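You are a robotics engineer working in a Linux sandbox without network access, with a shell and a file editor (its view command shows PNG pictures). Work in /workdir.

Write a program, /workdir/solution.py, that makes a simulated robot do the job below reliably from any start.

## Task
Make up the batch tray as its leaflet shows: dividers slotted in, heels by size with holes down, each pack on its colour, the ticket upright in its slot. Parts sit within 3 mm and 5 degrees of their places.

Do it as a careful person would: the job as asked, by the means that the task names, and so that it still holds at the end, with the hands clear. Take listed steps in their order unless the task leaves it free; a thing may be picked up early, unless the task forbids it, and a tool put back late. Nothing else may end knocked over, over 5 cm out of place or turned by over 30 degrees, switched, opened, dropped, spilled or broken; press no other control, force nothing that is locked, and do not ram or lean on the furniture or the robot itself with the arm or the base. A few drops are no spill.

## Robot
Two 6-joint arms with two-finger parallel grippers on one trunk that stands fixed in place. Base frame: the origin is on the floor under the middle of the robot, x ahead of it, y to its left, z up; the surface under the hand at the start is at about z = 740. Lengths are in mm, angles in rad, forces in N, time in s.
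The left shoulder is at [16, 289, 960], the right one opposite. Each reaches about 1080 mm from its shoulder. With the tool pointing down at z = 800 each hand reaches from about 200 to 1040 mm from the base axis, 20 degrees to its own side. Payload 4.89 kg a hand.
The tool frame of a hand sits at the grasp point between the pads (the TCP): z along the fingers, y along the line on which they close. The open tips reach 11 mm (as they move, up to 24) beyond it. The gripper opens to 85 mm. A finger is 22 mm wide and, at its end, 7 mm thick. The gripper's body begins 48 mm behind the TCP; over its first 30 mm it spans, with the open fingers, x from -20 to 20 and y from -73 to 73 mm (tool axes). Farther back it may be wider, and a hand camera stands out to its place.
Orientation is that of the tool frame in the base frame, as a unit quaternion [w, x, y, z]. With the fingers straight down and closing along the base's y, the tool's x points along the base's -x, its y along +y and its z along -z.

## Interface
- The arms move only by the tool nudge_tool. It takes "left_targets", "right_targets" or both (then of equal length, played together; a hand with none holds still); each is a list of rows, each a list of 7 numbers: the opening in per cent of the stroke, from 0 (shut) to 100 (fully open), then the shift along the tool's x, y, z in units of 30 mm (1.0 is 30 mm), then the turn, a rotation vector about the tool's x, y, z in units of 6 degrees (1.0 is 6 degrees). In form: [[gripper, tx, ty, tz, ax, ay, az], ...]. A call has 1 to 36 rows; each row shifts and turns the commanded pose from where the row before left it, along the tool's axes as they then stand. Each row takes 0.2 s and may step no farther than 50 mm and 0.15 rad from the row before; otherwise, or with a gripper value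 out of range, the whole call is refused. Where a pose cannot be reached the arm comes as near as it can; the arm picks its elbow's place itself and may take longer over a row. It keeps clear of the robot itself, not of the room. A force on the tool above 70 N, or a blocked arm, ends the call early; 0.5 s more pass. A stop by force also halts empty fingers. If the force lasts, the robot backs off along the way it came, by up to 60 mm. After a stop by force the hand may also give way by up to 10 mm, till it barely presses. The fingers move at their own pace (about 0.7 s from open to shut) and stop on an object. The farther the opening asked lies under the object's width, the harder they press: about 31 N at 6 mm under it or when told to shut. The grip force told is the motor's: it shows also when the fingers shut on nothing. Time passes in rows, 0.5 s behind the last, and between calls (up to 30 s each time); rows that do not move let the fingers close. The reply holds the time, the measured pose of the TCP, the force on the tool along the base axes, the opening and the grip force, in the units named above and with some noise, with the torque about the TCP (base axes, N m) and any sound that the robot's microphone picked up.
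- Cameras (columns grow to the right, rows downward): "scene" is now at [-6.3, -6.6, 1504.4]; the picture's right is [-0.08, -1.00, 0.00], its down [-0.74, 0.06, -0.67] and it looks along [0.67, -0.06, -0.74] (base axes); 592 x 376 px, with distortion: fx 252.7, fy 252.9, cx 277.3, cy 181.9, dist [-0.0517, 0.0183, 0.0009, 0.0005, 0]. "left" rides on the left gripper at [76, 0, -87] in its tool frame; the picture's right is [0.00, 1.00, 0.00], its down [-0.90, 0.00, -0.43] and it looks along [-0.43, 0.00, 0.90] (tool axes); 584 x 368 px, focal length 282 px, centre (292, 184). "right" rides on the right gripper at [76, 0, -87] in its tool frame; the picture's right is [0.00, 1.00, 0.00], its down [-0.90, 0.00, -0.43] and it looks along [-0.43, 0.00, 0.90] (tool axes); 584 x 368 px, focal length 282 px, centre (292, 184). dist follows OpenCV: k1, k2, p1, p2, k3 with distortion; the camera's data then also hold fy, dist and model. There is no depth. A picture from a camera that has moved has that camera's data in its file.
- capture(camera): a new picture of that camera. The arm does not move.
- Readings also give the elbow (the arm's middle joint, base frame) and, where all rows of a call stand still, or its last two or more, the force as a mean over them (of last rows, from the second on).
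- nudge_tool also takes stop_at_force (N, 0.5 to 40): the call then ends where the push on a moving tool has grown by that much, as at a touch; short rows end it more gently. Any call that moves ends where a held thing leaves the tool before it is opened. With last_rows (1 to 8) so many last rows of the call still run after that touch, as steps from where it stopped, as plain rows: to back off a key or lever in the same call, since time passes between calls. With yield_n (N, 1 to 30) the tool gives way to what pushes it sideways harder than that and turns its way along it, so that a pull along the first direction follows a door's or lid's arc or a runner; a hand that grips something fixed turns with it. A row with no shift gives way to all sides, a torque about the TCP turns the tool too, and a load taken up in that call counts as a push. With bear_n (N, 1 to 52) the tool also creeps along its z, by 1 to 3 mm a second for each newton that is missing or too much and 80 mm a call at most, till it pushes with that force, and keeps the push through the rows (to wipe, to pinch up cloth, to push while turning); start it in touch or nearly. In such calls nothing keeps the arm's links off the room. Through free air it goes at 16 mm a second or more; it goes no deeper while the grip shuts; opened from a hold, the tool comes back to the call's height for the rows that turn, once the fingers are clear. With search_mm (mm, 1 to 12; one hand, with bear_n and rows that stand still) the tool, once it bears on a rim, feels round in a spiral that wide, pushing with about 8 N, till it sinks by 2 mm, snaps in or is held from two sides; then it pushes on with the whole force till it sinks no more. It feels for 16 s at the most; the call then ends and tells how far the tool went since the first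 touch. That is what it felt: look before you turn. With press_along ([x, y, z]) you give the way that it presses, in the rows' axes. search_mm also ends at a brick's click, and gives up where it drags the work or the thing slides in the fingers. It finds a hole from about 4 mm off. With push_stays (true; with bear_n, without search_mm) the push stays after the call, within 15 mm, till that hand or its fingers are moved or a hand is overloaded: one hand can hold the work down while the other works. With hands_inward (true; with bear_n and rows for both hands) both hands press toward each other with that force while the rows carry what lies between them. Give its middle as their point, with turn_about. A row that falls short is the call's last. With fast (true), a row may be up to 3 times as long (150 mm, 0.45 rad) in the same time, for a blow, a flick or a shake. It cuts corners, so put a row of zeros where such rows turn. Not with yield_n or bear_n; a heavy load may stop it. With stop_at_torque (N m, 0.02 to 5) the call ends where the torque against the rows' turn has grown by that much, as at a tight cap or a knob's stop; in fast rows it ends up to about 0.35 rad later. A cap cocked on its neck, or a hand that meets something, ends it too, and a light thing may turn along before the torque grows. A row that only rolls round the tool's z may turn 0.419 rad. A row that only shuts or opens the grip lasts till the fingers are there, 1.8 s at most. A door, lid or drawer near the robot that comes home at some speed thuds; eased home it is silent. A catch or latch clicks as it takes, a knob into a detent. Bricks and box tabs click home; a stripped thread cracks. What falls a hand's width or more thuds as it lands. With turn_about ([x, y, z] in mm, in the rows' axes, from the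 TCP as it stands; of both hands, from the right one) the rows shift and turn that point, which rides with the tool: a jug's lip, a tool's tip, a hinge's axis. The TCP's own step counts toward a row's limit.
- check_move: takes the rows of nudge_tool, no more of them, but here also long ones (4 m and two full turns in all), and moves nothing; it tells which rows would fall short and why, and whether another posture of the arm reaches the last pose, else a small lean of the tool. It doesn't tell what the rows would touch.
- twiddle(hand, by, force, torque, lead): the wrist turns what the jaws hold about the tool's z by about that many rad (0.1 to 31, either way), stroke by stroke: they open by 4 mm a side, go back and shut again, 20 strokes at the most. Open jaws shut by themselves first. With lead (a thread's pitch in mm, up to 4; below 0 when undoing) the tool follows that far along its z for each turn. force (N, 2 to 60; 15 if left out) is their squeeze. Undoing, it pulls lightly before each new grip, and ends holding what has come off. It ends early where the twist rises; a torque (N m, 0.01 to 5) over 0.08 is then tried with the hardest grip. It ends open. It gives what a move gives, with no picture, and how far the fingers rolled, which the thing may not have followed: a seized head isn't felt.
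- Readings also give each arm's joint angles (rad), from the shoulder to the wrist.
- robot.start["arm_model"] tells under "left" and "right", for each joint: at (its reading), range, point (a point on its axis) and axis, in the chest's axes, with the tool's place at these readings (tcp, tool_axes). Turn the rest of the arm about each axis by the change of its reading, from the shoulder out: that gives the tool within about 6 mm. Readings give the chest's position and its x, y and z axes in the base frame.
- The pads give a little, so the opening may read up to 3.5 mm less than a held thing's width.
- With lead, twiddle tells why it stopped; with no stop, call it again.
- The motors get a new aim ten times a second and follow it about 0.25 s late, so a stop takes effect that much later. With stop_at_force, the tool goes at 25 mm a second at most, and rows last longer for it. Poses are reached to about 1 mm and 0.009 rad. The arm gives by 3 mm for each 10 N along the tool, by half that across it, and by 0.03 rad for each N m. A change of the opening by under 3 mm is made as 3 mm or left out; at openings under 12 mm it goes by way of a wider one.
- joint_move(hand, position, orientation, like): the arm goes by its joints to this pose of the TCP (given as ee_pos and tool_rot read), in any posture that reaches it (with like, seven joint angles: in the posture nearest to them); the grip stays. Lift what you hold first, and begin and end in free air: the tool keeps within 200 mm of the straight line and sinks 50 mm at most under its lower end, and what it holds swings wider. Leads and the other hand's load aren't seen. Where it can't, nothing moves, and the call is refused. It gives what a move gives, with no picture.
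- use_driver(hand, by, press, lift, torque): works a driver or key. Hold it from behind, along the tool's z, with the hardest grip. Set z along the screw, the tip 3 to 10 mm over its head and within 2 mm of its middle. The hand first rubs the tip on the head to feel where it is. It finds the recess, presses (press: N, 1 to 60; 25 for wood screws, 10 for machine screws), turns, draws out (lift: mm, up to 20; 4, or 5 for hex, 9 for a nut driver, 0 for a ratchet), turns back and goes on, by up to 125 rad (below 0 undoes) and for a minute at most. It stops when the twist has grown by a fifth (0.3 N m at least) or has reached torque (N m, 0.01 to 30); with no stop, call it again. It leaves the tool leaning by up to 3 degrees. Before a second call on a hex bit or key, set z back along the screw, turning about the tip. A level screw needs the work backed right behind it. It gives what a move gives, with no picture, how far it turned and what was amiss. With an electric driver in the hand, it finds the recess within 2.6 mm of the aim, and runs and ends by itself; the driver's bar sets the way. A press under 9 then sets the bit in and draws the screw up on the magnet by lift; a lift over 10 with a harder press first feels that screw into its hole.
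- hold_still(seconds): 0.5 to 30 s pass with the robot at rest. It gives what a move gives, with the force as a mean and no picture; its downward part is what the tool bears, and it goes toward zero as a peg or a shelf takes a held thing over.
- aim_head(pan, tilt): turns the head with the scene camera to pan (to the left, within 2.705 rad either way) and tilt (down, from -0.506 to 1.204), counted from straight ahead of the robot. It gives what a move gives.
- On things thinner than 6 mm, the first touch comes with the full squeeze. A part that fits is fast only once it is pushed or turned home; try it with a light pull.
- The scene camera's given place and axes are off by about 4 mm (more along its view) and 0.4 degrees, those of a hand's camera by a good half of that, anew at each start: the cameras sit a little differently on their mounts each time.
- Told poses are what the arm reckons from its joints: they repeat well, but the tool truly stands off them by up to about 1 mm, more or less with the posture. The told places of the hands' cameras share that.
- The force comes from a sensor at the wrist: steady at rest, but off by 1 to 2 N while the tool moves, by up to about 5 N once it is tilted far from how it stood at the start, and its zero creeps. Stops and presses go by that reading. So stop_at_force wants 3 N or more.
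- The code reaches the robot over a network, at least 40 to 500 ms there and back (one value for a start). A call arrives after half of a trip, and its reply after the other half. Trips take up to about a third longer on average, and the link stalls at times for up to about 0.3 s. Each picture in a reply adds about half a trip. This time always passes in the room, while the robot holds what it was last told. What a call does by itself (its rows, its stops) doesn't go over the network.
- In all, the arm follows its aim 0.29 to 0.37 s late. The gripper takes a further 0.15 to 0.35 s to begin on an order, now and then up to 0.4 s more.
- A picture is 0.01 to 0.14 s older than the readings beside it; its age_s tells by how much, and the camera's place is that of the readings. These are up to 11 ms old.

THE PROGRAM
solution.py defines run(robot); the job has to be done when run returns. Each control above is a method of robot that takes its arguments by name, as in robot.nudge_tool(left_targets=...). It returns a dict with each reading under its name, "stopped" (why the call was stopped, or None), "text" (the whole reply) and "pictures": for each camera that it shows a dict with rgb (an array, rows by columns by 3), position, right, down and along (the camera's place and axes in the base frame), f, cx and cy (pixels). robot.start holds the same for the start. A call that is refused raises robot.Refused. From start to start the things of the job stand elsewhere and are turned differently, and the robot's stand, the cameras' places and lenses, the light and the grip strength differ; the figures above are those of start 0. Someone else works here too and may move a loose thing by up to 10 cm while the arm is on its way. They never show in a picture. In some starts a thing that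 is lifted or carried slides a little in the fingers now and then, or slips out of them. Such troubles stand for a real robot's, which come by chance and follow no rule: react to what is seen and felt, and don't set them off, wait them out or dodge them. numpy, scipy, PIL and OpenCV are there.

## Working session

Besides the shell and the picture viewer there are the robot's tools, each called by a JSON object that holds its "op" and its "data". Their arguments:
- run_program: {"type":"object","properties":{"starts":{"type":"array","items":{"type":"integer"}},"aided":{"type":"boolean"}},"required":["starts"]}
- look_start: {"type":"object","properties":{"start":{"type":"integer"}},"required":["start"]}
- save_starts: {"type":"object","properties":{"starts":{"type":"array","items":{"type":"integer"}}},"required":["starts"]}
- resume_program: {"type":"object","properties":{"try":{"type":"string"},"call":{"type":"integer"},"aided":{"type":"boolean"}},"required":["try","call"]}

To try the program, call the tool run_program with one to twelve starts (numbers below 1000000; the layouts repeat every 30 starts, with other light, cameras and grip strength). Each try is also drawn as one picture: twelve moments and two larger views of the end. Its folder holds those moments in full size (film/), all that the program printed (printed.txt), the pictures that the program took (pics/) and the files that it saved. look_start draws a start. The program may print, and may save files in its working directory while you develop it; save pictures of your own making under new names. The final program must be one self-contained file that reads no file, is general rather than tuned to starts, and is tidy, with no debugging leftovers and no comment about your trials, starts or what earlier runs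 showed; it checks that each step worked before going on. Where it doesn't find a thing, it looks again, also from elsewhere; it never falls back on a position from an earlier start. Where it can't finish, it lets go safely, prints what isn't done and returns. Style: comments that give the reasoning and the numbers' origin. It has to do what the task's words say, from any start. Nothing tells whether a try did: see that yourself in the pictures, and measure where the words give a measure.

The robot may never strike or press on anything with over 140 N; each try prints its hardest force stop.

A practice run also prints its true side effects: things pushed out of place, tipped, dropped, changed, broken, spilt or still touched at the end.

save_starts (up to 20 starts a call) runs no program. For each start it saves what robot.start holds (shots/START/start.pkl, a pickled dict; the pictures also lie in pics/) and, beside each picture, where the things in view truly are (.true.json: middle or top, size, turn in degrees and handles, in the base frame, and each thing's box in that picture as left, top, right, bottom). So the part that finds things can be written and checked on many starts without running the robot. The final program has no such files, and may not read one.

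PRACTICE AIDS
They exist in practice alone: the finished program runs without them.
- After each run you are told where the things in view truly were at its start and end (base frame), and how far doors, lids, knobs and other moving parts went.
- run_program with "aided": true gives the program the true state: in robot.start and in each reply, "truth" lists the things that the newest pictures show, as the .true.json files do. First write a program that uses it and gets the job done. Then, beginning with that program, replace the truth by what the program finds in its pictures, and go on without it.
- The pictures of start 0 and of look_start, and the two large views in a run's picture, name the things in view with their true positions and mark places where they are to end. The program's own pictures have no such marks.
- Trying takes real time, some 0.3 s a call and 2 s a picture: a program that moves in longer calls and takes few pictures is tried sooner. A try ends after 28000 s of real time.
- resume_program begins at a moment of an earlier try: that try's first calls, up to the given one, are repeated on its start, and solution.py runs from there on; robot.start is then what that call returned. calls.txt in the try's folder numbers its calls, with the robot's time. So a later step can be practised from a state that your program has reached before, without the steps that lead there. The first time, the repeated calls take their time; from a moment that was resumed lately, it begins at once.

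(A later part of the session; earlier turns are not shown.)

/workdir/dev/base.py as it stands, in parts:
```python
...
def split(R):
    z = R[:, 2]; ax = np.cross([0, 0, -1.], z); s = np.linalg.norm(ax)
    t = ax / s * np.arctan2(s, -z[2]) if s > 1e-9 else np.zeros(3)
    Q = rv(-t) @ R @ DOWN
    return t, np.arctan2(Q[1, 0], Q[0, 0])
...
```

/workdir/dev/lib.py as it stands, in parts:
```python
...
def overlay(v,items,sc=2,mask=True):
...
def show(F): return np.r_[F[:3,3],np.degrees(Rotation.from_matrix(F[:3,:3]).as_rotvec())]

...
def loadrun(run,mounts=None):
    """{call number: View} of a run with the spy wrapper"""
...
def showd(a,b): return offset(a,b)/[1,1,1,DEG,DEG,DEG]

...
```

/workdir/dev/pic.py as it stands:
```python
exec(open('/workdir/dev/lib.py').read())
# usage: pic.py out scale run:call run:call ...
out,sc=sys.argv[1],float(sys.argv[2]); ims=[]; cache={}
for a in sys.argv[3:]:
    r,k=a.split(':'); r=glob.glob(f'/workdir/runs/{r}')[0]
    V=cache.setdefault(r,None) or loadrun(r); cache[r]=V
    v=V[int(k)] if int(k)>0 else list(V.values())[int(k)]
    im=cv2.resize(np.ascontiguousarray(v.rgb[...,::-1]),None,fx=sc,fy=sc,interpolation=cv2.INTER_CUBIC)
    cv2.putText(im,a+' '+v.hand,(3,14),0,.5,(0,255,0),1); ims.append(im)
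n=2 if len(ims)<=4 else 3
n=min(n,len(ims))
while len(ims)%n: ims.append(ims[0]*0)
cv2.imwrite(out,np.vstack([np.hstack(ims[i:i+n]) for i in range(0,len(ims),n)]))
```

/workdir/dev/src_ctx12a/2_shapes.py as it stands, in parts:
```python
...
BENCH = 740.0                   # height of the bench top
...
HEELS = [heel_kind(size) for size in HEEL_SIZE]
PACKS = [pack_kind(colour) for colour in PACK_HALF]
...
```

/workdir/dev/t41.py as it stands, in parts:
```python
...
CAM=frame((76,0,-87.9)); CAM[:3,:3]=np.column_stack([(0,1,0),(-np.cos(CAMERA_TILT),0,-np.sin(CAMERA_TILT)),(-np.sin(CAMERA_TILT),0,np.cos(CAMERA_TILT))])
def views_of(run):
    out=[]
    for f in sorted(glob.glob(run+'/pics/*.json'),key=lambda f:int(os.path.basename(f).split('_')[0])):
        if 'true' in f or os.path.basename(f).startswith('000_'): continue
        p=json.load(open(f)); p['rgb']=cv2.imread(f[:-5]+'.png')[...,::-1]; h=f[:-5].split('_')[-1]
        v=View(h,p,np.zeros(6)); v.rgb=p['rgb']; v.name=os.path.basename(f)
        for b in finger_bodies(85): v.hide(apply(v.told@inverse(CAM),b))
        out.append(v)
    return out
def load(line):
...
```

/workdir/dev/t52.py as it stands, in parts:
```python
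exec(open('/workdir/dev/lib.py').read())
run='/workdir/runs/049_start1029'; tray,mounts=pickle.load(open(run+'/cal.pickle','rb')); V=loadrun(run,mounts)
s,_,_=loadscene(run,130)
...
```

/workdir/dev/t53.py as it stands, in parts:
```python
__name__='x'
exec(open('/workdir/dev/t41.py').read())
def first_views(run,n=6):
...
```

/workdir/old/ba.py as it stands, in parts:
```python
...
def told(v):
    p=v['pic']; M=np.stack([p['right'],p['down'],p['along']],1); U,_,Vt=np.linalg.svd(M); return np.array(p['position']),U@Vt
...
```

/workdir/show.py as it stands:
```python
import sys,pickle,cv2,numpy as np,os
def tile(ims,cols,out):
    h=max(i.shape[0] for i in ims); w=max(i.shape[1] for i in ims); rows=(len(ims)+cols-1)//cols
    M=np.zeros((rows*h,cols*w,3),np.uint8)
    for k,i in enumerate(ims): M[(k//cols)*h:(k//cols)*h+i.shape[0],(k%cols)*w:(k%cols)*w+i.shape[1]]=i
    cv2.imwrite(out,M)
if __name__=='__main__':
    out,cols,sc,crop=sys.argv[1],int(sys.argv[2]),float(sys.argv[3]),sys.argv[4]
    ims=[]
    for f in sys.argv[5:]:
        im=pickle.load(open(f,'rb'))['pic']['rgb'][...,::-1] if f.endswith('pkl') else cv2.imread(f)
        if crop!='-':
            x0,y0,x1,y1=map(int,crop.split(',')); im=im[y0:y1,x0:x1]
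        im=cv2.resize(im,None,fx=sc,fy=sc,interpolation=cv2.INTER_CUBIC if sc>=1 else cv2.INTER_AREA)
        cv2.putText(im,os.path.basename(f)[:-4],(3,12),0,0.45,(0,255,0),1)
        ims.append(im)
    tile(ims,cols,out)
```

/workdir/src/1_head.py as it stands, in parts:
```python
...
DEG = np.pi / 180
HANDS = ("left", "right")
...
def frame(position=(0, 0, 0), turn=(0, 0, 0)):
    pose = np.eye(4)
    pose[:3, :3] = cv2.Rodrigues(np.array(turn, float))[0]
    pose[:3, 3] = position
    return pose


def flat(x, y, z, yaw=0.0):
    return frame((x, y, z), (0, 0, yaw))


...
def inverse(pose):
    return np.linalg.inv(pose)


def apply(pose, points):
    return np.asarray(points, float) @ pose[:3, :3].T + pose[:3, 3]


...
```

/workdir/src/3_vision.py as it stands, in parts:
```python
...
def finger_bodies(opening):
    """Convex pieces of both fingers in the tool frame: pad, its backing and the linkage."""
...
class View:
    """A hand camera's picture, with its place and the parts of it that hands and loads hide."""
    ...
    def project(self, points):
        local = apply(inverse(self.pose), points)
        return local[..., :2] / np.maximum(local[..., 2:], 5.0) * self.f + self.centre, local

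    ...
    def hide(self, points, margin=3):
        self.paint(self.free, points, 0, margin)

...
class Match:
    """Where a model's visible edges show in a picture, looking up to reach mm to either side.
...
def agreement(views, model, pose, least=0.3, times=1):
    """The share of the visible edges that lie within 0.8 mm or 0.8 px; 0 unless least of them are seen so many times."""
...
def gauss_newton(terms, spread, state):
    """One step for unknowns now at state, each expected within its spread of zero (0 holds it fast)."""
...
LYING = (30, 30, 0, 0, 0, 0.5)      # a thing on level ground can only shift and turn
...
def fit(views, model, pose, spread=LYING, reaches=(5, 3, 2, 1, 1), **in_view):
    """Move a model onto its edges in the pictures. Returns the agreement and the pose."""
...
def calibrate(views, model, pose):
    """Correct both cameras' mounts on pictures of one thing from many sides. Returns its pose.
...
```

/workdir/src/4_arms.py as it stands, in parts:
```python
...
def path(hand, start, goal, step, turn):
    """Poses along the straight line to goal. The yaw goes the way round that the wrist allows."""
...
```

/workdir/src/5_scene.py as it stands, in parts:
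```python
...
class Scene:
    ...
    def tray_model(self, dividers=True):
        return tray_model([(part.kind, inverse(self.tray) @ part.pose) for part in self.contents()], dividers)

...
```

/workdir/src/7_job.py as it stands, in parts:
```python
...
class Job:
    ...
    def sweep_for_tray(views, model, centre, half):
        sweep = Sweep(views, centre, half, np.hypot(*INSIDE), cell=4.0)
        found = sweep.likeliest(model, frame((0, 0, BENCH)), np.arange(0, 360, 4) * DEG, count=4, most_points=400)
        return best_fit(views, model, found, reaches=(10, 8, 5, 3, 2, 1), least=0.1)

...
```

{"op": "run_program", "data": {"starts": [2086,2057,2008,2095,2084,2019,2117,2013]}}

```text
start 2086: the program ran to its end; ended at 582 s after 286 calls; force stops 0; side effects: none; picture: runs/057_start2086/film.png
truly, at the start (base frame, mm): wooden batch tray middle [698.0, -10.0, 754.0], turned -88.0 degrees; small bare heel middle [603.0, -430.0, 748.0], turned 54.0 degrees; small bare heel middle [717.0, 412.0, 748.0], turned 2.0 degrees; banded pack of grey covers middle [578.0, -296.0, 751.0], turned -120.0 degrees; medium bare heel middle [566.0, 418.0, 749.0], turned -113.0 degrees; medium bare heel middle [797.0, -364.0, 749.0], turned -45.0 degrees; banded pack of white covers middle [843.0, -264.0, 751.0], turned -158.0 degrees; large bare heel middle [900.0, -369.0, 751.0], turned 73.0 degrees; large bare heel middle [671.0, 488.0, 751.0], turned -113.0 degrees; banded pack of red covers middle [698.0, -301.0, 751.0], turned -82.0 degrees; long divider middle [749.0, 300.0, 757.0], turned 5.0 degrees; short divider middle [754.0, 240.0, 757.0], turned 5.0 degrees; long divider middle [751.0, 270.0, 757.0], turned 5.0 degrees; short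 divider middle [756.0, 210.0, 757.0], turned 5.0 degrees; yellow batch ticket middle [885.0, 55.0, 775.0], turned -81.0 degrees; divider rack middle [752.0, 255.0, 747.0], turned -85.0 degrees
truly, at the end (base frame, mm): wooden batch tray middle [698.0, -7.0, 754.0], turned -88.0 degrees; small bare heel middle [611.0, 25.0, 754.0], turned -87.0 degrees; small bare heel middle [608.0, 108.0, 754.0], turned -87.0 degrees; banded pack of grey covers middle [616.0, -94.0, 757.0], turned -87.0 degrees; medium bare heel middle [685.0, 110.0, 756.0], turned -89.0 degrees; medium bare heel middle [689.0, 30.0, 756.0], turned -88.0 degrees; banded pack of white covers middle [693.0, -90.0, 757.0], turned -88.0 degrees; large bare heel middle [763.0, 115.0, 757.0], turned -88.0 degrees; large bare heel middle [767.0, 32.0, 757.0], turned -87.0 degrees; banded pack of red covers middle [772.0, -87.0, 757.0], turned -89.0 degrees; long divider middle [729.0, -6.0, 757.0], turned -88.0 degrees; short divider middle [687.0, 70.0, 757.0], turned 2.0 degrees; long divider middle [651.0, -9.0, 757.0], turned -88.0 degrees; short divider middle [691.0, -11.0, 757.0], turned 3.0 degrees; yellow batch ticket middle [826.0, -84.0, 779.0], turned -87.0 degrees; feed plate middle [660.0, -560.0, 761.0], turned 0.0 degrees
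The tray is made up, and every part was seen in its place.

start 2057: the program ran to its end; ended at 709 s after 307 calls; force stops 0; side effects: none; picture: runs/057_start2057/film.png
truly, at the start (base frame, mm): wooden batch tray middle [673.0, 78.0, 754.0], turned 1.0 degrees; small bare heel middle [639.0, -435.0, 748.0], turned 94.0 degrees; small bare heel middle [876.0, 414.0, 748.0], turned -65.0 degrees; banded pack of grey covers middle [570.0, -260.0, 751.0], turned -19.0 degrees; medium bare heel middle [542.0, 484.0, 749.0], turned 146.0 degrees; medium bare heel middle [693.0, -363.0, 749.0], turned 23.0 degrees; banded pack of white covers middle [905.0, -179.0, 751.0], turned -163.0 degrees; large bare heel middle [864.0, -314.0, 751.0], turned -72.0 degrees; large bare heel middle [669.0, 478.0, 751.0], turned -141.0 degrees; banded pack of red covers middle [704.0, -154.0, 751.0], turned -74.0 degrees; long divider middle [688.0, 341.0, 757.0], turned -2.0 degrees; short divider middle [686.0, 281.0, 757.0], turned -2.0 degrees; long divider middle [687.0, 311.0, 757.0], turned -2.0 degrees; short divider middle [686.0, 251.0, 757.0], turned -2.0 degrees; yellow batch ticket middle [880.0, 140.0, 775.0], turned -90.0 degrees; divider rack middle [687.0, 296.0, 747.0], turned -92.0 degrees
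truly, at the end (base frame, mm): wooden batch tray middle [669.0, 81.0, 754.0], turned 2.0 degrees; small bare heel middle [553.0, -8.0, 754.0], turned 2.0 degrees; small bare heel middle [635.0, -5.0, 754.0], turned 2.0 degrees; banded pack of grey covers middle [753.0, -3.0, 757.0], turned 1.0 degrees; medium bare heel middle [551.0, 70.0, 756.0], turned 1.0 degrees; medium bare heel middle [633.0, 73.0, 756.0], turned 4.0 degrees; banded pack of white covers middle [751.0, 75.0, 757.0], turned 2.0 degrees; large bare heel middle [630.0, 151.0, 757.0], turned 2.0 degrees; large bare heel middle [549.0, 148.0, 757.0], turned 1.0 degrees; banded pack of red covers middle [750.0, 154.0, 757.0], turned 1.0 degrees; long divider middle [669.0, 113.0, 757.0], turned 2.0 degrees; short divider middle [592.0, 72.0, 757.0], turned -88.0 degrees; long divider middle [671.0, 35.0, 757.0], turned 2.0 degrees; short divider middle [673.0, 74.0, 757.0], turned -88.0 degrees; yellow batch ticket middle [748.0, 208.0, 779.0], turned -178.0 degrees; star nut middle [563.0, -650.0, 749.0], turned -90.0 degrees
The long divider did not go in.
The tray is made up, and every part was seen in its place.

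start 2008: the program ran to its end; ended at 698 s after 326 calls; force stops 0; side effects: none; picture: runs/057_start2008/film.png
truly, at the start (base frame, mm): wooden batch tray middle [726.0, -103.0, 754.0], turned -92.0 degrees; small bare heel middle [612.0, -478.0, 748.0], turned -90.0 degrees; small bare heel middle [972.0, 285.0, 748.0], turned 9.0 degrees; banded pack of grey covers middle [617.0, -359.0, 751.0], turned -92.0 degrees; medium bare heel middle [702.0, 260.0, 749.0], turned -8.0 degrees; medium bare heel middle [724.0, -548.0, 749.0], turned -17.0 degrees; banded pack of white covers middle [1014.0, -340.0, 751.0], turned 135.0 degrees; large bare heel middle [834.0, -522.0, 751.0], turned -89.0 degrees; large bare heel middle [694.0, 342.0, 751.0], turned -20.0 degrees; banded pack of red covers middle [804.0, -385.0, 751.0], turned -40.0 degrees; long divider middle [796.0, 192.0, 757.0], turned 3.0 degrees; short divider middle [800.0, 132.0, 757.0], turned 3.0 degrees; long divider middle [798.0, 162.0, 757.0], turned 3.0 degrees; short divider middle [801.0, 102.0, 757.0], turned 3.0 degrees; yellow batch ticket middle [920.0, 37.0, 775.0], turned -106.0 degrees; feed plate middle [710.0, -660.0, 761.0], turned 0.0 degrees
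truly, at the end (base frame, mm): wooden batch tray middle [726.0, -102.0, 754.0], turned -92.0 degrees; small bare heel middle [643.0, -62.0, 754.0], turned -93.0 degrees; small bare heel middle [646.0, 21.0, 754.0], turned -92.0 degrees; banded pack of grey covers middle [637.0, -181.0, 757.0], turned -92.0 degrees; medium bare heel middle [724.0, 16.0, 756.0], turned -93.0 degrees; medium bare heel middle [721.0, -65.0, 756.0], turned -93.0 degrees; banded pack of white covers middle [716.0, -185.0, 757.0], turned -92.0 degrees; large bare heel middle [799.0, -69.0, 757.0], turned -92.0 degrees; large bare heel middle [803.0, 13.0, 757.0], turned -92.0 degrees; banded pack of red covers middle [793.0, -186.0, 757.0], turned -94.0 degrees; long divider middle [758.0, -103.0, 757.0], turned -92.0 degrees; short divider middle [723.0, -24.0, 757.0], turned -2.0 degrees; long divider middle [681.0, -100.0, 757.0], turned -92.0 degrees; short divider middle [719.0, -106.0, 757.0], turned -3.0 degrees; yellow batch ticket middle [847.0, -189.0, 779.0], turned -92.0 degrees
Trying again, as the part has left the fingers.
Trying again, as the fingers did not get hold of the large heel.
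The tray is made up, and every part was seen in its place.

start 2095: the program ran to its end; ended at 700 s after 317 calls; force stops 0; side effects: none; picture: runs/057_start2095/film.png
truly, at the start (base frame, mm): wooden batch tray middle [737.0, -93.0, 754.0], turned -85.0 degrees; small bare heel middle [612.0, -527.0, 748.0], turned 122.0 degrees; small bare heel middle [984.0, 236.0, 748.0], turned -15.0 degrees; banded pack of grey covers middle [634.0, -359.0, 751.0], turned -103.0 degrees; medium bare heel middle [633.0, 287.0, 749.0], turned 100.0 degrees; medium bare heel middle [735.0, -529.0, 749.0], turned -49.0 degrees; banded pack of white covers middle [900.0, -384.0, 751.0], turned -169.0 degrees; large bare heel middle [837.0, -552.0, 751.0], turned 43.0 degrees; large bare heel middle [756.0, 315.0, 751.0], turned -80.0 degrees; banded pack of red covers middle [752.0, -401.0, 751.0], turned -109.0 degrees; long divider middle [775.0, 204.0, 757.0], turned 1.0 degrees; short divider middle [776.0, 144.0, 757.0], turned 1.0 degrees; long divider middle [775.0, 174.0, 757.0], turned 1.0 degrees; short divider middle [776.0, 114.0, 757.0], turned 1.0 degrees; yellow batch ticket middle [921.0, -83.0, 775.0], turned -96.0 degrees; divider rack middle [776.0, 159.0, 747.0], turned -89.0 degrees
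truly, at the end (base frame, mm): wooden batch tray middle [735.0, -92.0, 754.0], turned -85.0 degrees; small bare heel middle [647.0, -63.0, 754.0], turned -85.0 degrees; small bare heel middle [640.0, 20.0, 754.0], turned -85.0 degrees; banded pack of grey covers middle [657.0, -181.0, 757.0], turned -84.0 degrees; medium bare heel middle [718.0, 26.0, 756.0], turned -85.0 degrees; medium bare heel middle [724.0, -57.0, 756.0], turned -86.0 degrees; banded pack of white covers middle [735.0, -175.0, 757.0], turned -86.0 degrees; large bare heel middle [795.0, 33.0, 757.0], turned -85.0 degrees; large bare heel middle [803.0, -49.0, 757.0], turned -86.0 degrees; banded pack of red covers middle [813.0, -167.0, 757.0], turned -85.0 degrees; long divider middle [766.0, -89.0, 757.0], turned -85.0 degrees; short divider middle [721.0, -15.0, 757.0], turned 5.0 degrees; long divider middle [689.0, -96.0, 757.0], turned -85.0 degrees; short divider middle [728.0, -97.0, 757.0], turned 5.0 degrees; yellow batch ticket middle [866.0, -162.0, 780.0], turned 95.0 degrees
The long divider did not go in.
Trying again, as the fingers did not get hold of the medium heel.
The tray is made up, and every part was seen in its place.

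start 2084: the program ran to its end; ended at 680 s after 321 calls; force stops 0; side effects: none; picture: runs/057_start2084/film.png
truly, at the start (base frame, mm): wooden batch tray middle [639.0, 44.0, 754.0], turned -89.0 degrees; small bare heel middle [506.0, -213.0, 748.0], turned -112.0 degrees; small bare heel middle [739.0, 471.0, 748.0], turned 69.0 degrees; banded pack of grey covers middle [830.0, -181.0, 751.0], turned 95.0 degrees; medium bare heel middle [520.0, 492.0, 749.0], turned 78.0 degrees; medium bare heel middle [585.0, -368.0, 749.0], turned -160.0 degrees; banded pack of white covers middle [734.0, -260.0, 751.0], turned -94.0 degrees; large bare heel middle [800.0, -379.0, 751.0], turned 170.0 degrees; large bare heel middle [646.0, 476.0, 751.0], turned -17.0 degrees; banded pack of red covers middle [620.0, -218.0, 751.0], turned -133.0 degrees; long divider middle [724.0, 361.0, 757.0], turned 6.0 degrees; short divider middle [730.0, 302.0, 757.0], turned 6.0 degrees; long divider middle [727.0, 331.0, 757.0], turned 6.0 degrees; short divider middle [733.0, 272.0, 757.0], turned 6.0 degrees; yellow batch ticket middle [855.0, 53.0, 775.0], turned -68.0 degrees; feed plate middle [610.0, -510.0, 761.0], turned 0.0 degrees
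truly, at the end (base frame, mm): wooden batch tray middle [639.0, 46.0, 754.0], turned -88.0 degrees; small bare heel middle [553.0, 80.0, 754.0], turned -88.0 degrees; small bare heel middle [551.0, 164.0, 754.0], turned -88.0 degrees; banded pack of grey covers middle [555.0, -39.0, 757.0], turned -89.0 degrees; medium bare heel middle [628.0, 165.0, 756.0], turned -88.0 degrees; medium bare heel middle [631.0, 82.0, 756.0], turned -88.0 degrees; banded pack of white covers middle [634.0, -37.0, 757.0], turned -88.0 degrees; large bare heel middle [706.0, 168.0, 757.0], turned -88.0 degrees; large bare heel middle [708.0, 87.0, 757.0], turned -85.0 degrees; banded pack of red covers middle [712.0, -34.0, 757.0], turned -89.0 degrees; long divider middle [671.0, 47.0, 757.0], turned -88.0 degrees; short divider middle [629.0, 124.0, 757.0], turned 2.0 degrees; long divider middle [593.0, 45.0, 757.0], turned -88.0 degrees; short divider middle [632.0, 42.0, 757.0], turned 2.0 degrees; yellow batch ticket middle [767.0, -32.0, 779.0], turned -88.0 degrees; star nut middle [513.0, -650.0, 749.0], turned -90.0 degrees
Trying again, as the part has left the fingers.
Trying again, as the fingers did not get hold of the large heel.
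The ticket did not go in.
The tray is made up, and every part was seen in its place.

start 2019: the program ran to its end; ended at 623 s after 274 calls; force stops 0; side effects: none; picture: runs/057_start2019/film.png
truly, at the start (base frame, mm): wooden batch tray middle [757.0, 40.0, 754.0], turned -90.0 degrees; small bare heel middle [664.0, -380.0, 748.0], turned -4.0 degrees; small bare heel middle [905.0, 465.0, 748.0], turned -172.0 degrees; banded pack of grey covers middle [582.0, 93.0, 751.0], turned -88.0 degrees; medium bare heel middle [663.0, 529.0, 749.0], turned 180.0 degrees; medium bare heel middle [856.0, -337.0, 749.0], turned 87.0 degrees; banded pack of white covers middle [988.0, -287.0, 751.0], turned -166.0 degrees; large bare heel middle [783.0, -339.0, 751.0], turned 101.0 degrees; large bare heel middle [670.0, 353.0, 751.0], turned -6.0 degrees; banded pack of red covers middle [786.0, -214.0, 751.0], turned 7.0 degrees; long divider middle [880.0, 353.0, 757.0], turned -6.0 degrees; short divider middle [874.0, 293.0, 757.0], turned -6.0 degrees; long divider middle [877.0, 323.0, 757.0], turned -6.0 degrees; short divider middle [871.0, 264.0, 757.0], turned -6.0 degrees; yellow batch ticket middle [954.0, 37.0, 775.0], turned -92.0 degrees; feed plate middle [710.0, -510.0, 761.0], turned 0.0 degrees
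truly, at the end (base frame, mm): wooden batch tray middle [755.0, 41.0, 754.0], turned -90.0 degrees; small bare heel middle [671.0, 77.0, 754.0], turned -90.0 degrees; small bare heel middle [672.0, 161.0, 754.0], turned -90.0 degrees; banded pack of grey covers middle [669.0, -41.0, 757.0], turned -90.0 degrees; medium bare heel middle [748.0, 160.0, 756.0], turned -92.0 degrees; medium bare heel middle [749.0, 77.0, 755.0], turned -93.0 degrees; banded pack of white covers middle [748.0, -41.0, 757.0], turned -90.0 degrees; large bare heel middle [827.0, 79.0, 757.0], turned -89.0 degrees; large bare heel middle [826.0, 161.0, 757.0], turned -89.0 degrees; banded pack of red covers middle [825.0, -41.0, 757.0], turned -91.0 degrees; long divider middle [788.0, 41.0, 757.0], turned -90.0 degrees; short divider middle [748.0, 119.0, 757.0], turned 0.0 degrees; long divider middle [709.0, 41.0, 757.0], turned -90.0 degrees; short divider middle [748.0, 37.0, 757.0], turned 0.0 degrees; yellow batch ticket middle [880.0, -40.0, 779.0], turned -90.0 degrees; star nut middle [613.0, -650.0, 749.0], turned -90.0 degrees
The tray is made up, and every part was seen in its place.

start 2117: the program ran to its end; ended at 113 s after 46 calls; force stops 0; side effects: none; picture: runs/057_start2117/film.png
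truly, at the start (base frame, mm): wooden batch tray middle [673.0, 78.0, 754.0], turned 1.0 degrees; small bare heel middle [639.0, -435.0, 748.0], turned 94.0 degrees; small bare heel middle [876.0, 414.0, 748.0], turned -65.0 degrees; banded pack of grey covers middle [570.0, -260.0, 751.0], turned -19.0 degrees; medium bare heel middle [542.0, 484.0, 749.0], turned 146.0 degrees; medium bare heel middle [693.0, -363.0, 749.0], turned 23.0 degrees; banded pack of white covers middle [905.0, -178.0, 751.0], turned -163.0 degrees; large bare heel middle [865.0, -314.0, 751.0], turned -72.0 degrees; large bare heel middle [669.0, 479.0, 751.0], turned -141.0 degrees; banded pack of red covers middle [705.0, -153.0, 751.0], turned -74.0 degrees; long divider middle [688.0, 341.0, 757.0], turned -2.0 degrees; short divider middle [686.0, 281.0, 757.0], turned -2.0 degrees; long divider middle [687.0, 311.0, 757.0], turned -2.0 degrees; short divider middle [685.0, 251.0, 757.0], turned -2.0 degrees; yellow batch ticket middle [880.0, 140.0, 775.0], turned -90.0 degrees; divider rack middle [687.0, 296.0, 747.0], turned -92.0 degrees
truly, at the end (base frame, mm): wooden batch tray middle [673.0, 78.0, 754.0], turned 1.0 degrees; small bare heel middle [639.0, -435.0, 748.0], turned 94.0 degrees; small bare heel middle [876.0, 414.0, 748.0], turned -65.0 degrees; banded pack of grey covers middle [570.0, -260.0, 751.0], turned -19.0 degrees; medium bare heel middle [542.0, 484.0, 749.0], turned 146.0 degrees; medium bare heel middle [693.0, -363.0, 749.0], turned 23.0 degrees; banded pack of white covers middle [905.0, -178.0, 751.0], turned -163.0 degrees; large bare heel middle [865.0, -314.0, 751.0], turned -72.0 degrees; large bare heel middle [669.0, 479.0, 751.0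], turned -141.0 degrees; banded pack of red covers middle [705.0, -153.0, 751.0], turned -74.0 degrees; long divider middle [688.0, 341.0, 757.0], turned -2.0 degrees; short divider middle [686.0, 281.0, 757.0], turned -2.0 degrees; long divider middle [687.0, 311.0, 757.0], turned -2.0 degrees; short divider middle [685.0, 251.0, 757.0], turned -2.0 degrees; yellow batch ticket middle [880.0, 140.0, 775.0], turned -90.0 degrees; star nut middle [563.0, -650.0, 749.0], turned -90.0 degrees
Stopped, as a place to look at is out of reach. Not done: everything.

start 2013: the program ran to its end; ended at 919 s after 354 calls; force stops 0; side effects: none; picture: runs/057_start2013/film.png
truly, at the start (base frame, mm): wooden batch tray middle [632.0, 52.0, 754.0], turned -90.0 degrees; small bare heel middle [540.0, -433.0, 748.0], turned -35.0 degrees; small bare heel middle [830.0, 427.0, 748.0], turned 67.0 degrees; banded pack of grey covers middle [495.0, -282.0, 751.0], turned 114.0 degrees; medium bare heel middle [520.0, 455.0, 749.0], turned -133.0 degrees; medium bare heel middle [675.0, -427.0, 749.0], turned 66.0 degrees; banded pack of white covers middle [954.0, -183.0, 751.0], turned 70.0 degrees; large bare heel middle [849.0, -282.0, 751.0], turned -2.0 degrees; large bare heel middle [611.0, 480.0, 751.0], turned 83.0 degrees; banded pack of red covers middle [709.0, -253.0, 751.0], turned -82.0 degrees; long divider middle [631.0, 356.0, 757.0], turned -2.0 degrees; short divider middle [629.0, 296.0, 757.0], turned -2.0 degrees; long divider middle [630.0, 326.0, 757.0], turned -2.0 degrees; short divider middle [627.0, 266.0, 757.0], turned -2.0 degrees; yellow batch ticket middle [812.0, 141.0, 775.0], turned -84.0 degrees; divider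 rack middle [629.0, 311.0, 747.0], turned -92.0 degrees
truly, at the end (base frame, mm): wooden batch tray middle [632.0, 55.0, 754.0], turned -90.0 degrees; small bare heel middle [547.0, 91.0, 754.0], turned -91.0 degrees; small bare heel middle [547.0, 173.0, 754.0], turned -90.0 degrees; banded pack of grey covers middle [547.0, -27.0, 757.0], turned -90.0 degrees; medium bare heel middle [625.0, 175.0, 756.0], turned -90.0 degrees; medium bare heel middle [624.0, 92.0, 756.0], turned -90.0 degrees; banded pack of white covers middle [624.0, -28.0, 757.0], turned -90.0 degrees; large bare heel middle [703.0, 92.0, 757.0], turned -90.0 degrees; large bare heel middle [703.0, 175.0, 757.0], turned -89.0 degrees; banded pack of red covers middle [704.0, -26.0, 757.0], turned -89.0 degrees; long divider middle [664.0, 55.0, 757.0], turned -90.0 degrees; short divider middle [625.0, 133.0, 757.0], turned 0.0 degrees; long divider middle [586.0, 55.0, 757.0], turned -90.0 degrees; short divider middle [625.0, 51.0, 757.0], turned 0.0 degrees; yellow batch ticket middle [756.0, -27.0, 780.0], turned -90.0 degrees; star nut middle [513.0, -650.0, 749.0], turned -90.0 degrees
Trying again, as the part has left the fingers.
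Trying again, as the white pack is not where it should be.
The ticket did not go in.
The tray is made up, and every part was seen in its place.
```

```bash
cd /workdir && cut -c1-200 runs/057_start2117/log.txt | tail -n +13 | grep -v '^    \|File'; grep -v picture runs/057_start2013/log.txt | grep -B3 -A4 'TROUBLE the white' | cut -c1-160;  python3 dev/pic.py /tmp/a.png 0.9 057_start2117:2 057_start2117:3 057_start2117:6 057_start2117:-9 057_start2117:-8 057_start2117:-7
```

```text
tray [673.    70.39 740.     0.     0.     1.5 ] {'left': array([ 0.76, -0.47,  2.46,  0.  ,  0.  ,  0.  ]), 'right': array([-0.44,  0.18,  4.63, -0.  ,  0.  , -0.  ])} [0.97 0.97 0.98 0.96 0.96 0.96]
rack 0.8424806059377081 [686.55 296.24 746.     0.     0.    -1.29]
  large heel 0.91 [ 668.12  478.25 -140.03]
  medium heel 0.89 [541.47 483.53 146.25]
  small heel 0.85 [875.17 415.16 -65.4 ]
  large heel 0.52 [1145.02 -458.69  179.86]
  medium heel 0.46 [1150.   -456.24  178.64]
  small heel 0.49 [ 640.07 -430.86   91.25]
  red pack 0.74 [ 704.87 -153.91  -73.74]
  white pack 0.66 [ 906.23 -178.78 -163.07]
  grey pack 0.53 [ 570.11 -254.87  -18.21]
  ticket 0.84 [878.41 140.13 -88.84]
  #28 picture right
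  upright large heel 0.53 [1145.17 -449.88  740.     -0.     -0.   -177.76]
  #31 picture left
  #32 picture right
  #34 picture left
  #35 picture right
  #37 picture left
  #38 picture right
  upright large heel 0.82 [ 864.44 -312.83  740.      0.      0.    -72.43]
  #41 picture right
  #43 picture right
  #45 picture right
  upright large heel 0.99 [ 864.03 -314.21  740.      0.      0.    -71.94]
  found 
FAILED a place to look at is out of reach Traceback (most recent call last):
<run_path>.Trouble: a place to look at is out of reach

END 112.9
  fine [ 0.05  0.06 -0.01]
  down: fall 0.7 left 1.0
  look 0.45 [-1.05  3.02  2.14] 
TROUBLE the white pack is not where it should be
  upright white pack 0.91 [630.78 -18.39 746.     0.     0.   -87.89]
  found 
white pack t=672.0 at [630.78 -18.39 746.     0.     0.   -87.89] off [-8.54  5.85  0.    0.    0.    2.05]
  look 0.85 [ 0.24  0.78 -0.25] Traceback (most recent call last):
  File "/workdir/dev/pic.py", line 7, in <module>
    v=V[int(k)] if int(k)>0 else list(V.values())[int(k)]
      ~^^^^^^^^
KeyError: 2
```

View /tmp/a.png

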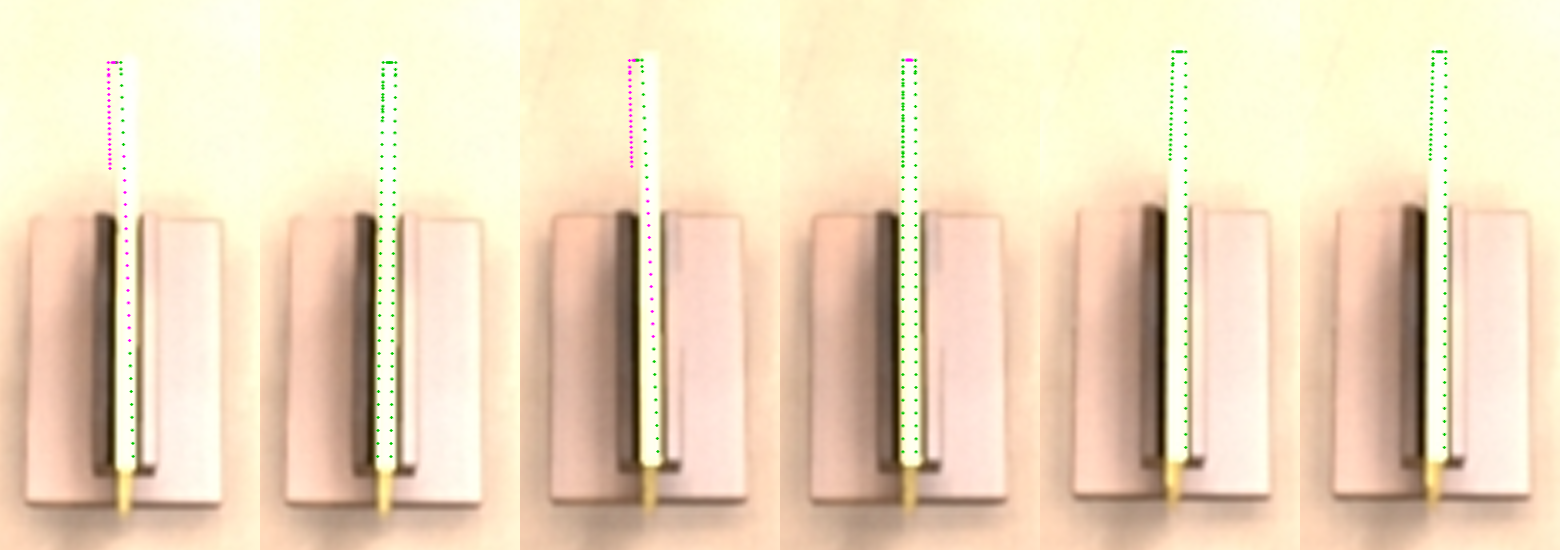

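```bash
cd /workdir && head -12 runs/057_start2117/log.txt | tr '\n' ' '; head -12 runs/057_start2117/calls.txt | cut -c1-120; cat > dev/t57.py <<'E'
exec(open('/workdir/dev/lib.py').read())
run='/workdir/runs/057_start2117'; V=loadrun(run); K=sorted(V); model=tray_model()
vs=[V[k] for k in K[:12]]
_,t=Job.sweep_for_tray(vs[:6],model,(673,70),60)
t,m=calibrate(vs,model,t); print(show(t))
T=[(HEELS[2],flat(639,-435,BENCH,94*DEG)),(HEELS[1],flat(693,-363,BENCH,23*DEG)),(HEELS[0],flat(865,-314,BENCH,-72*DEG)),(PACKS[2],flat(570,-260,BENCH,-19*DEG)),(PACKS[0],flat(705,-153,BENCH,-74*DEG))]
later=[V[k] for k in (32,35,38)]
for v in later: v.mount=m['right']
for v in vs[1:6:2]+later:
    print(v.name,((v.mount-m['right'])*[1,1,1,1e3,1e3,1e3]).round(1),'tray %.2f'%agreement([v],model,t,least=.02),[ (round(r[0],2),(r[1]-p)[:2,3].round(1).tolist()) for k,p in T if (r:=fit([v],k.upright,p,reaches=(8,5,3,2,1)))[0]], 'age',pickle.load(open(run+'/'+v.name,'rb'))['pic'].get('age_s'),v.grain)
cv2.imwrite('/tmp/a.png',np.vstack([np.hstack([cv2.convertScaleAbs(overlay(v,T+[(model,t)],sc=1,mask=False),alpha=1.5)[:300,30:554] for v in row]) for row in (vs[1:6:2],later)]))
E
python3 dev/t57.py
```

```text
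  #4 picture left   #5 picture right   #7 picture left   #8 picture right   #10 picture left   #11 picture right   #14 picture right   #16 picture right   #18 picture right   #21 picture left   #23 picture left   #25 picture left 1 2.8 s nudge_tool
2 5.3 s nudge_tool
3 8.5 s nudge_tool
4 8.7 s capture
5 9.0 s capture
6 12.9 s nudge_tool
7 13.1 s capture
8 13.4 s capture
9 17.3 s nudge_tool
10 17.5 s capture
11 17.8 s capture
12 21.1 s nudge_tool
[673.    70.39 740.     0.     0.     1.5 ]
p005.pkl [-1.   0.2  0.5 -0.5 -1.3 -0.3] tray 0.95 [(1.0, [0.6, -1.0]), (0.99, [0.3, -0.8]), (1.0, [-0.1, -1.5])] age 0.053 2.930725
p008.pkl [-0.  0. -0.  0. -0.  0.] tray 0.00 [(0.99, [-2.0, 1.4]), (0.99, [-2.5, 1.1]), (0.99, [-2.4, 1.5]), (0.85, [-4.3, 1.1]), (0.98, [-3.3, 1.7])] age 0.051 3.1120148
p011.pkl [ 1.6  0.3 -1.2 -0.2  3.3  0.4] tray 0.24 [(0.99, [0.9, 4.7]), (1.0, [0.6, 4.5]), (0.99, [1.4, 5.2]), (0.97, [0.2, 5.2]), (0.97, [-0.5, 7.7])] age 0.045 3.1910095
p032.pkl [0. 0. 0. 0. 0. 0.] tray 0.31 [(1.0, [0.1, 0.3]), (0.99, [-0.4, 0.5]), (1.0, [-0.8, -0.2])] age 0.041 2.7742615
p035.pkl [0. 0. 0. 0. 0. 0.] tray 0.00 [(0.99, [-2.1, 1.1]), (0.99, [-2.5, 0.9]), (0.99, [-2.3, 1.1]), (0.82, [-4.6, 1.0]), (0.99, [-3.3, 1.5])] age 0.036 3.0990448
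p038.pkl [0. 0. 0. 0. 0. 0.] tray 0.21 [(0.99, [0.7, 1.6]), (1.0, [0.1, 1.3]), (0.99, [0.4, 1.6]), (0.99, [0.3, 1.6]), (0.99, [-0.9, 2.5])] age 0.027 3.263443Traceback (most recent call last):
  File "/workdir/dev/t57.py", line 11, in <module>
    cv2.imwrite('/tmp/a.png',np.vstack([np.hstack([cv2.convertScaleAbs(overlay(v,T+[(model,t)],sc=1,mask=False),alpha=1.5)[:300,30:554] for v in row]) for row in (vs[1:6:2],later)]))
                                                                       ~~~~~~~^^^^^^^^^^^^^^^^^^^^^^^^^^^^^^^^^
  File "<string>", line 20, in overlay
  File "/workdir/src/3_vision.py", line 97, in __init__
    points = model.contour(pose, view.pose[:3, 3])
             ^^^^^^^^^^^^^
AttributeError: 'Kind' object has no attribute 'contour'
```

View /tmp/a.png

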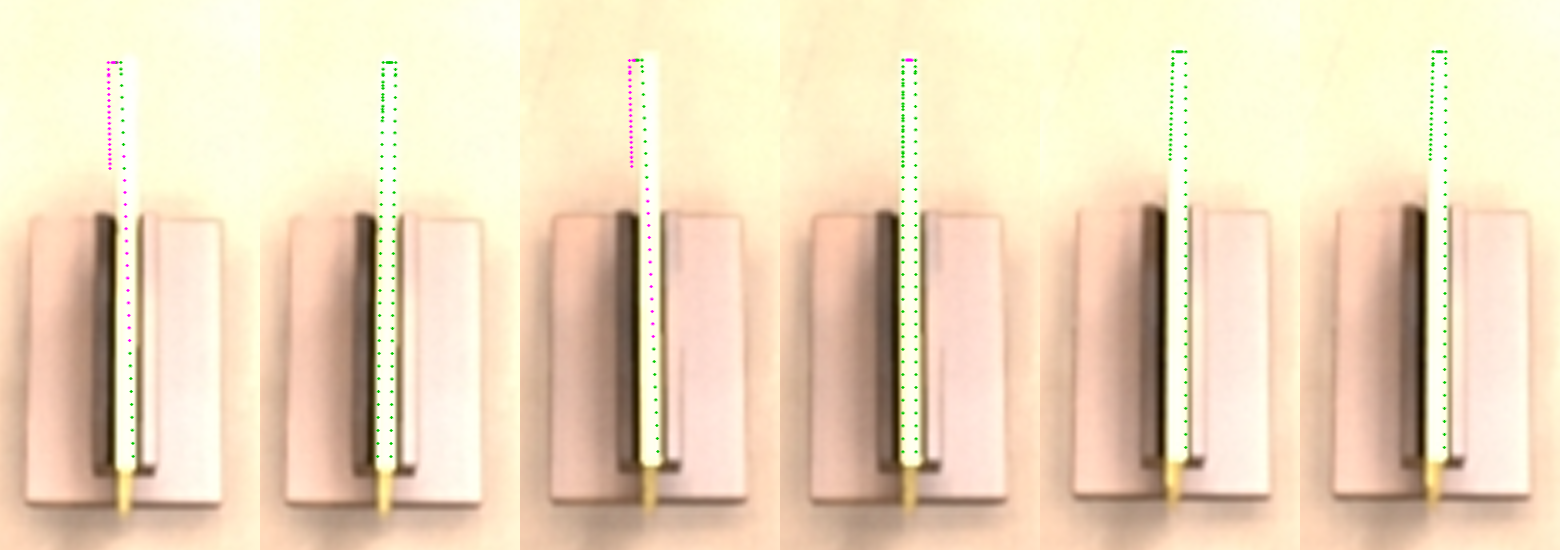

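```bash
cd /workdir && cat > dev/t58.py <<'E'
__name__='x'
exec(open('/workdir/dev/t41.py').read())
def first_views(run,n=12):
    out=[]; spill={h:np.interp(np.median(cv2.imread(f'{run}/pics/000_{h}.png')),(150,200),(0,1.5)) for h in HANDS}
    for f in sorted(glob.glob(run+'/pics/*.json'),key=lambda f:int(os.path.basename(f).split('_')[0])):
        if 'true' in f or os.path.basename(f).startswith('000_'): continue
        p=json.load(open(f)); p['rgb']=cv2.imread(f[:-5]+'.png')[...,::-1]; h=f[:-5].split('_')[-1]
        v=View(h,p,np.zeros(6),spill[h]); v.rgb=p['rgb']; v.name=os.path.basename(f)
        for b in finger_bodies(85): v.hide(apply(v.told@inverse(CAM),b))
        out.append(v)
        if len(out)==n: break
    if n==12 and [v.hand for v in out[6:12]]!=['right']*3+['left']*3: out.pop()
    return out
def calf(views, model, pose, fs=0.02):
    mount, arm = (2, 2, 3.5, 0.005, 0.005, 0.005), (0.4, 0.4, 0.4, 0.0007, 0.0007, 0.0007)
    spread = np.concatenate([LYING, mount, mount] + [arm] * len(views)+[(fs,fs,0,0,0,0)])
    state = np.zeros((4 + len(views), 6)); f0=[v.f for v in views]
    for reach in np.repeat((8, 6, 4, 3, 2, 1), 4):
        terms = []
        for index, view in enumerate(views):
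            h=HANDS.index(view.hand); rows = [1 + h, 3 + index]
            view.mount = state[rows].sum(0); view.f=f0[index]*(1+state[-1,h])
            match = Match(view, model, pose, reach)
            slope = np.zeros((len(match.off),) + state.shape)
            slope[:, 0], slope[:, rows] = match.by_pose, match.by_mount[:, None]
            slope[:,-1,h]=match.by_mount[:,2]*view.f/match.scale
            terms.append((match, slope.reshape(-1, state.size)))
        step = gauss_newton(terms, spread, state.ravel()).reshape(-1, 6)
        pose, state = pose @ frame(step[0, :3], step[0, 3:]), state + step
    return pose, state
if sys.argv[0].endswith('t58.py'):
  for run in sorted(glob.glob('/workdir/runs/05*_start*')+glob.glob('/workdir/runs/049*'))[int(sys.argv[1])::2]:
    st=run.split('start')[1]; V=first_views(run); model=tray_model(); t0=pickle.load(open(run+'/cal.pickle','rb'))[0]
    _,t0=Job.sweep_for_tray(V[:6],model,t0[:2,3],30)
    t,m=calibrate(V,model,t0); a=[agreement([v],model,t,least=.01) for v in V[:6]]
    corr=max(np.abs((v.mount-m[v.hand])/(0.4, 0.4, 0.4, 0.0007, 0.0007, 0.0007)).max() for v in V)
    t2,s=calf(V,model,t0)
    print(st,np.round(a,2),'worst own corr %.1f sd'%corr,'z %.1f %.1f'%(m['left'][2],m['right'][2]),'| with f: z %.1f %.1f f%% %.2f %.2f'%(s[1,2],s[2,2],100*s[-1,0],100*s[-1,1]),flush=True)
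E
(python3 dev/t58.py 0 & python3 dev/t58.py 1; wait)
```

```text
1021 [0.85 0.91 0.   0.82 0.22 0.9 ] worst own corr 4.0 sd z 3.7 3.9 | with f: z 4.2 4.1 f% -0.20 -0.10
1020 [0.89 0.8  0.   0.76 0.23 0.88] worst own corr 3.8 sd z 2.7 0.6 | with f: z 4.4 1.3 f% -0.84 -0.22
1023 [0.89 0.89 0.87 0.   0.92 0.88] worst own corr 2.4 sd z 2.1 -2.9 | with f: z 1.7 -2.7 f% 0.13 -0.08
1022 [0.   0.   0.9  0.98 0.8  0.89] worst own corr 2.6 sd z -2.3 0.3 | with f: z -2.5 0.6 f% 0.08 -0.11
1025 [0.91 0.76 0.79 0.   0.91 0.87] worst own corr 1.8 sd z 5.4 -1.3 | with f: z 5.4 -1.4 f% -0.02 0.05
1024 [0.88 0.86 0.   0.86 0.85 0.87] worst own corr 2.2 sd z 1.0 1.5 | with f: z 0.7 1.9 f% 0.14 -0.14
1027 [0.   0.   0.96 0.95 0.87 0.9 ] worst own corr 1.7 sd z 1.8 0.0 | with f: z 1.6 0.3 f% 0.08 -0.11
1026 [0.93 0.92 0.86 0.83 0.89 0.91] worst own corr 2.1 sd z -2.0 -0.5 | with f: z -2.1 -0.4 f% 0.04 -0.03
1029 [0.92 0.53 0.86 0.41 0.93 0.64] worst own corr 1.3 sd z 5.5 -5.2 | with f: z 5.8 -5.8 f% -0.12 0.23
1028 [0.89 0.91 0.74 0.   0.88 0.93] worst own corr 1.6 sd z -0.4 1.1 | with f: z -0.5 1.1 f% 0.02 -0.00
11 [0.68 0.82 0.41 0.   0.44 0.86] worst own corr 2.3 sd z 5.2 -0.7 | with f: z 4.7 -0.6 f% 0.19 -0.02
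1029 [0.92 0.53 0.86 0.41 0.93 0.64] worst own corr 1.3 sd z 5.5 -5.1 | with f: z 5.9 -6.0 f% -0.12 0.32
2092 [0.92 0.8  0.81 0.   0.89 0.83] worst own corr 2.1 sd z 0.4 -3.0 | with f: z 0.7 -2.9 f% -0.08 -0.05
203 [0.79 0.72 0.88 0.   0.9  0.9 ] worst own corr 1.6 sd z 1.3 4.4 | with f: z 1.1 4.2 f% 0.07 0.07
2013 [0.86 0.92 0.81 0.   0.91 0.88] worst own corr 1.7 sd z -0.2 1.3 | with f: z -0.3 1.3 f% 0.03 -0.00
2008 [0.86 0.71 0.   0.84 0.82 0.67] worst own corr 1.4 sd z -0.3 -2.0 | with f: z -0.6 -2.2 f% 0.12 0.08
2057 [0.86 0.95 0.63 0.   0.84 0.95] worst own corr 1.9 sd z -5.0 0.4 | with f: z -3.7 1.2 f% -0.47 -0.30
2019 [0.94 0.88 0.73 0.51 0.91 0.87] worst own corr 1.5 sd z -3.5 0.8 | with f: z -3.7 0.7 f% 0.07 0.04
2084 [0.87 0.91 0.75 0.68 0.91 0.89] worst own corr 1.8 sd z 0.9 -0.6 | with f: z 1.3 -0.7 f% -0.13 0.05
2086 [0.7  0.77 0.64 0.85 0.7  0.81] worst own corr 2.0 sd z 2.6 0.8 | with f: z 2.4 0.3 f% 0.10 0.17
2117 [0.91 0.95 0.74 0.   0.91 0.23] worst own corr 4.8 sd z 2.5 4.6 | with f: z 4.4 6.1 f% -0.69 -0.58
2095 [0.91 0.86 0.   0.87 0.32 0.84] worst own corr 3.2 sd z 2.5 5.5 | with f: z 2.9 5.6 f% -0.16 -0.07
```

```bash
cd /workdir && cat > dev/t59.py <<'E'
exec(open('/workdir/dev/t58.py').read())
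ims=[]
for name,bad in (('057_start2117',5),('049_start1021',4),('049_start1020',4),('057_start2095',4)):
    run='/workdir/runs/'+name; V=first_views(run); model=tray_model(); t0=pickle.load(open(run+'/cal.pickle','rb'))[0]
    _,t0=Job.sweep_for_tray(V[:6],model,t0[:2,3],30)
    t,m=calibrate(V,model,t0); h=V[bad].hand; U=[1,1,1,1e3,1e3,1e3]
    print(name,'all  ',show(t)[[0,1,5]],(m[h]*U).round(1))
    im=overlay(V[bad],[(model,t)],sc=3,mask=False); c=(V[bad].project(t[:3,3][None])[0][0]*3).astype(int); x=int(np.clip(c[0]-200,0,im.shape[1]-400)); y=int(np.clip(c[1]-280,0,im.shape[0]-500)); ims.append(im[y:y+500,x:x+400])
    t,m=calibrate(V[:bad]+V[bad+1:],model,t0); print('          without',show(t)[[0,1,5]],(m[h]*U).round(1))
    V[bad].mount=m[h]; s,p=fit([V[bad]],model,t,least=.01,reaches=(5,3,3,2,1,1)); print('    bad view then %.2f, refit %.2f'%(agreement([V[bad]],model,t,least=.01),s),showd(t,p)[[0,1,5]])
    t,m=calibrate(V[6:],model,t0); print('          close  ',show(t)[[0,1,5]],(m[h]*U).round(1))
    for v in V[:6]: v.mount=m[v.hand]
    print('    overviews then',np.round([agreement([v],model,t,least=.01) for v in V[:6]],2))
cv2.imwrite('/tmp/c.png',np.hstack(ims))
E
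python3 dev/t59.py
```

```text
057_start2117 all   [672.98  70.36   1.5 ] [-0.4  0.2  4.6 -4.8  0.7 -3.4]
          without [672.95  70.51   1.36] [-0.4  0.1  4.9 -4.3 -2.  -1.5]
    bad view then 0.31, refit 0.93 [0.11 1.93 0.2 ]
          close   [673.04  70.59   1.4 ] [-0.2  0.1  4.9 -4.2 -1.6 -2. ]
    overviews then [0.85 0.55 0.58 0.   0.86 0.25]
049_start1021 all   [ 699.58 -110.23  -90.21] [-2.   0.4  3.7  0.7  2.7  0.7]
          without [ 699.52 -110.41  -90.08] [-2.3  0.4  3.9  1.1  5.4 -1.2]
    bad view then 0.76, refit 0.78 [ 0.32  0.58 -0.04]
          close   [ 699.62 -110.63  -90.02] [-2.4  0.5  3.9  1.   5.6 -2.2]
    overviews then [0.77 0.9  0.   0.58 0.66 0.79]
049_start1020 all   [644.27 -48.64 -91.02] [ 2.3  0.3  2.7 -5.9  1.   4.4]
          without [644.16 -48.82 -90.88] [ 1.8  0.3  2.8 -5.5  4.7  2. ]
    bad view then 0.25, refit 0.86 [1.9  1.34 0.1 ]
          close   [644.23 -48.91 -90.81] [ 1.8  0.4  2.8 -5.6  4.7  0.8]
    overviews then [0.75 0.85 0.   0.83 0.13 0.87]
057_start2095 all   [729.69 -93.79 -85.31] [ 2.2 -0.1  2.5  5.6  0.9  3.4]
          without [729.62 -93.92 -85.19] [ 2.  -0.   2.6  6.1  3.1  1.6]
    bad view then 0.71, refit 0.87 [-0.23  1.23  0.01]
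          close   [729.61 -94.05 -84.98] [ 1.8  0.1  2.6  5.6  4.  -1.8]
    overviews then [0.29 0.77 0.   0.58 0.31 0.42]
```

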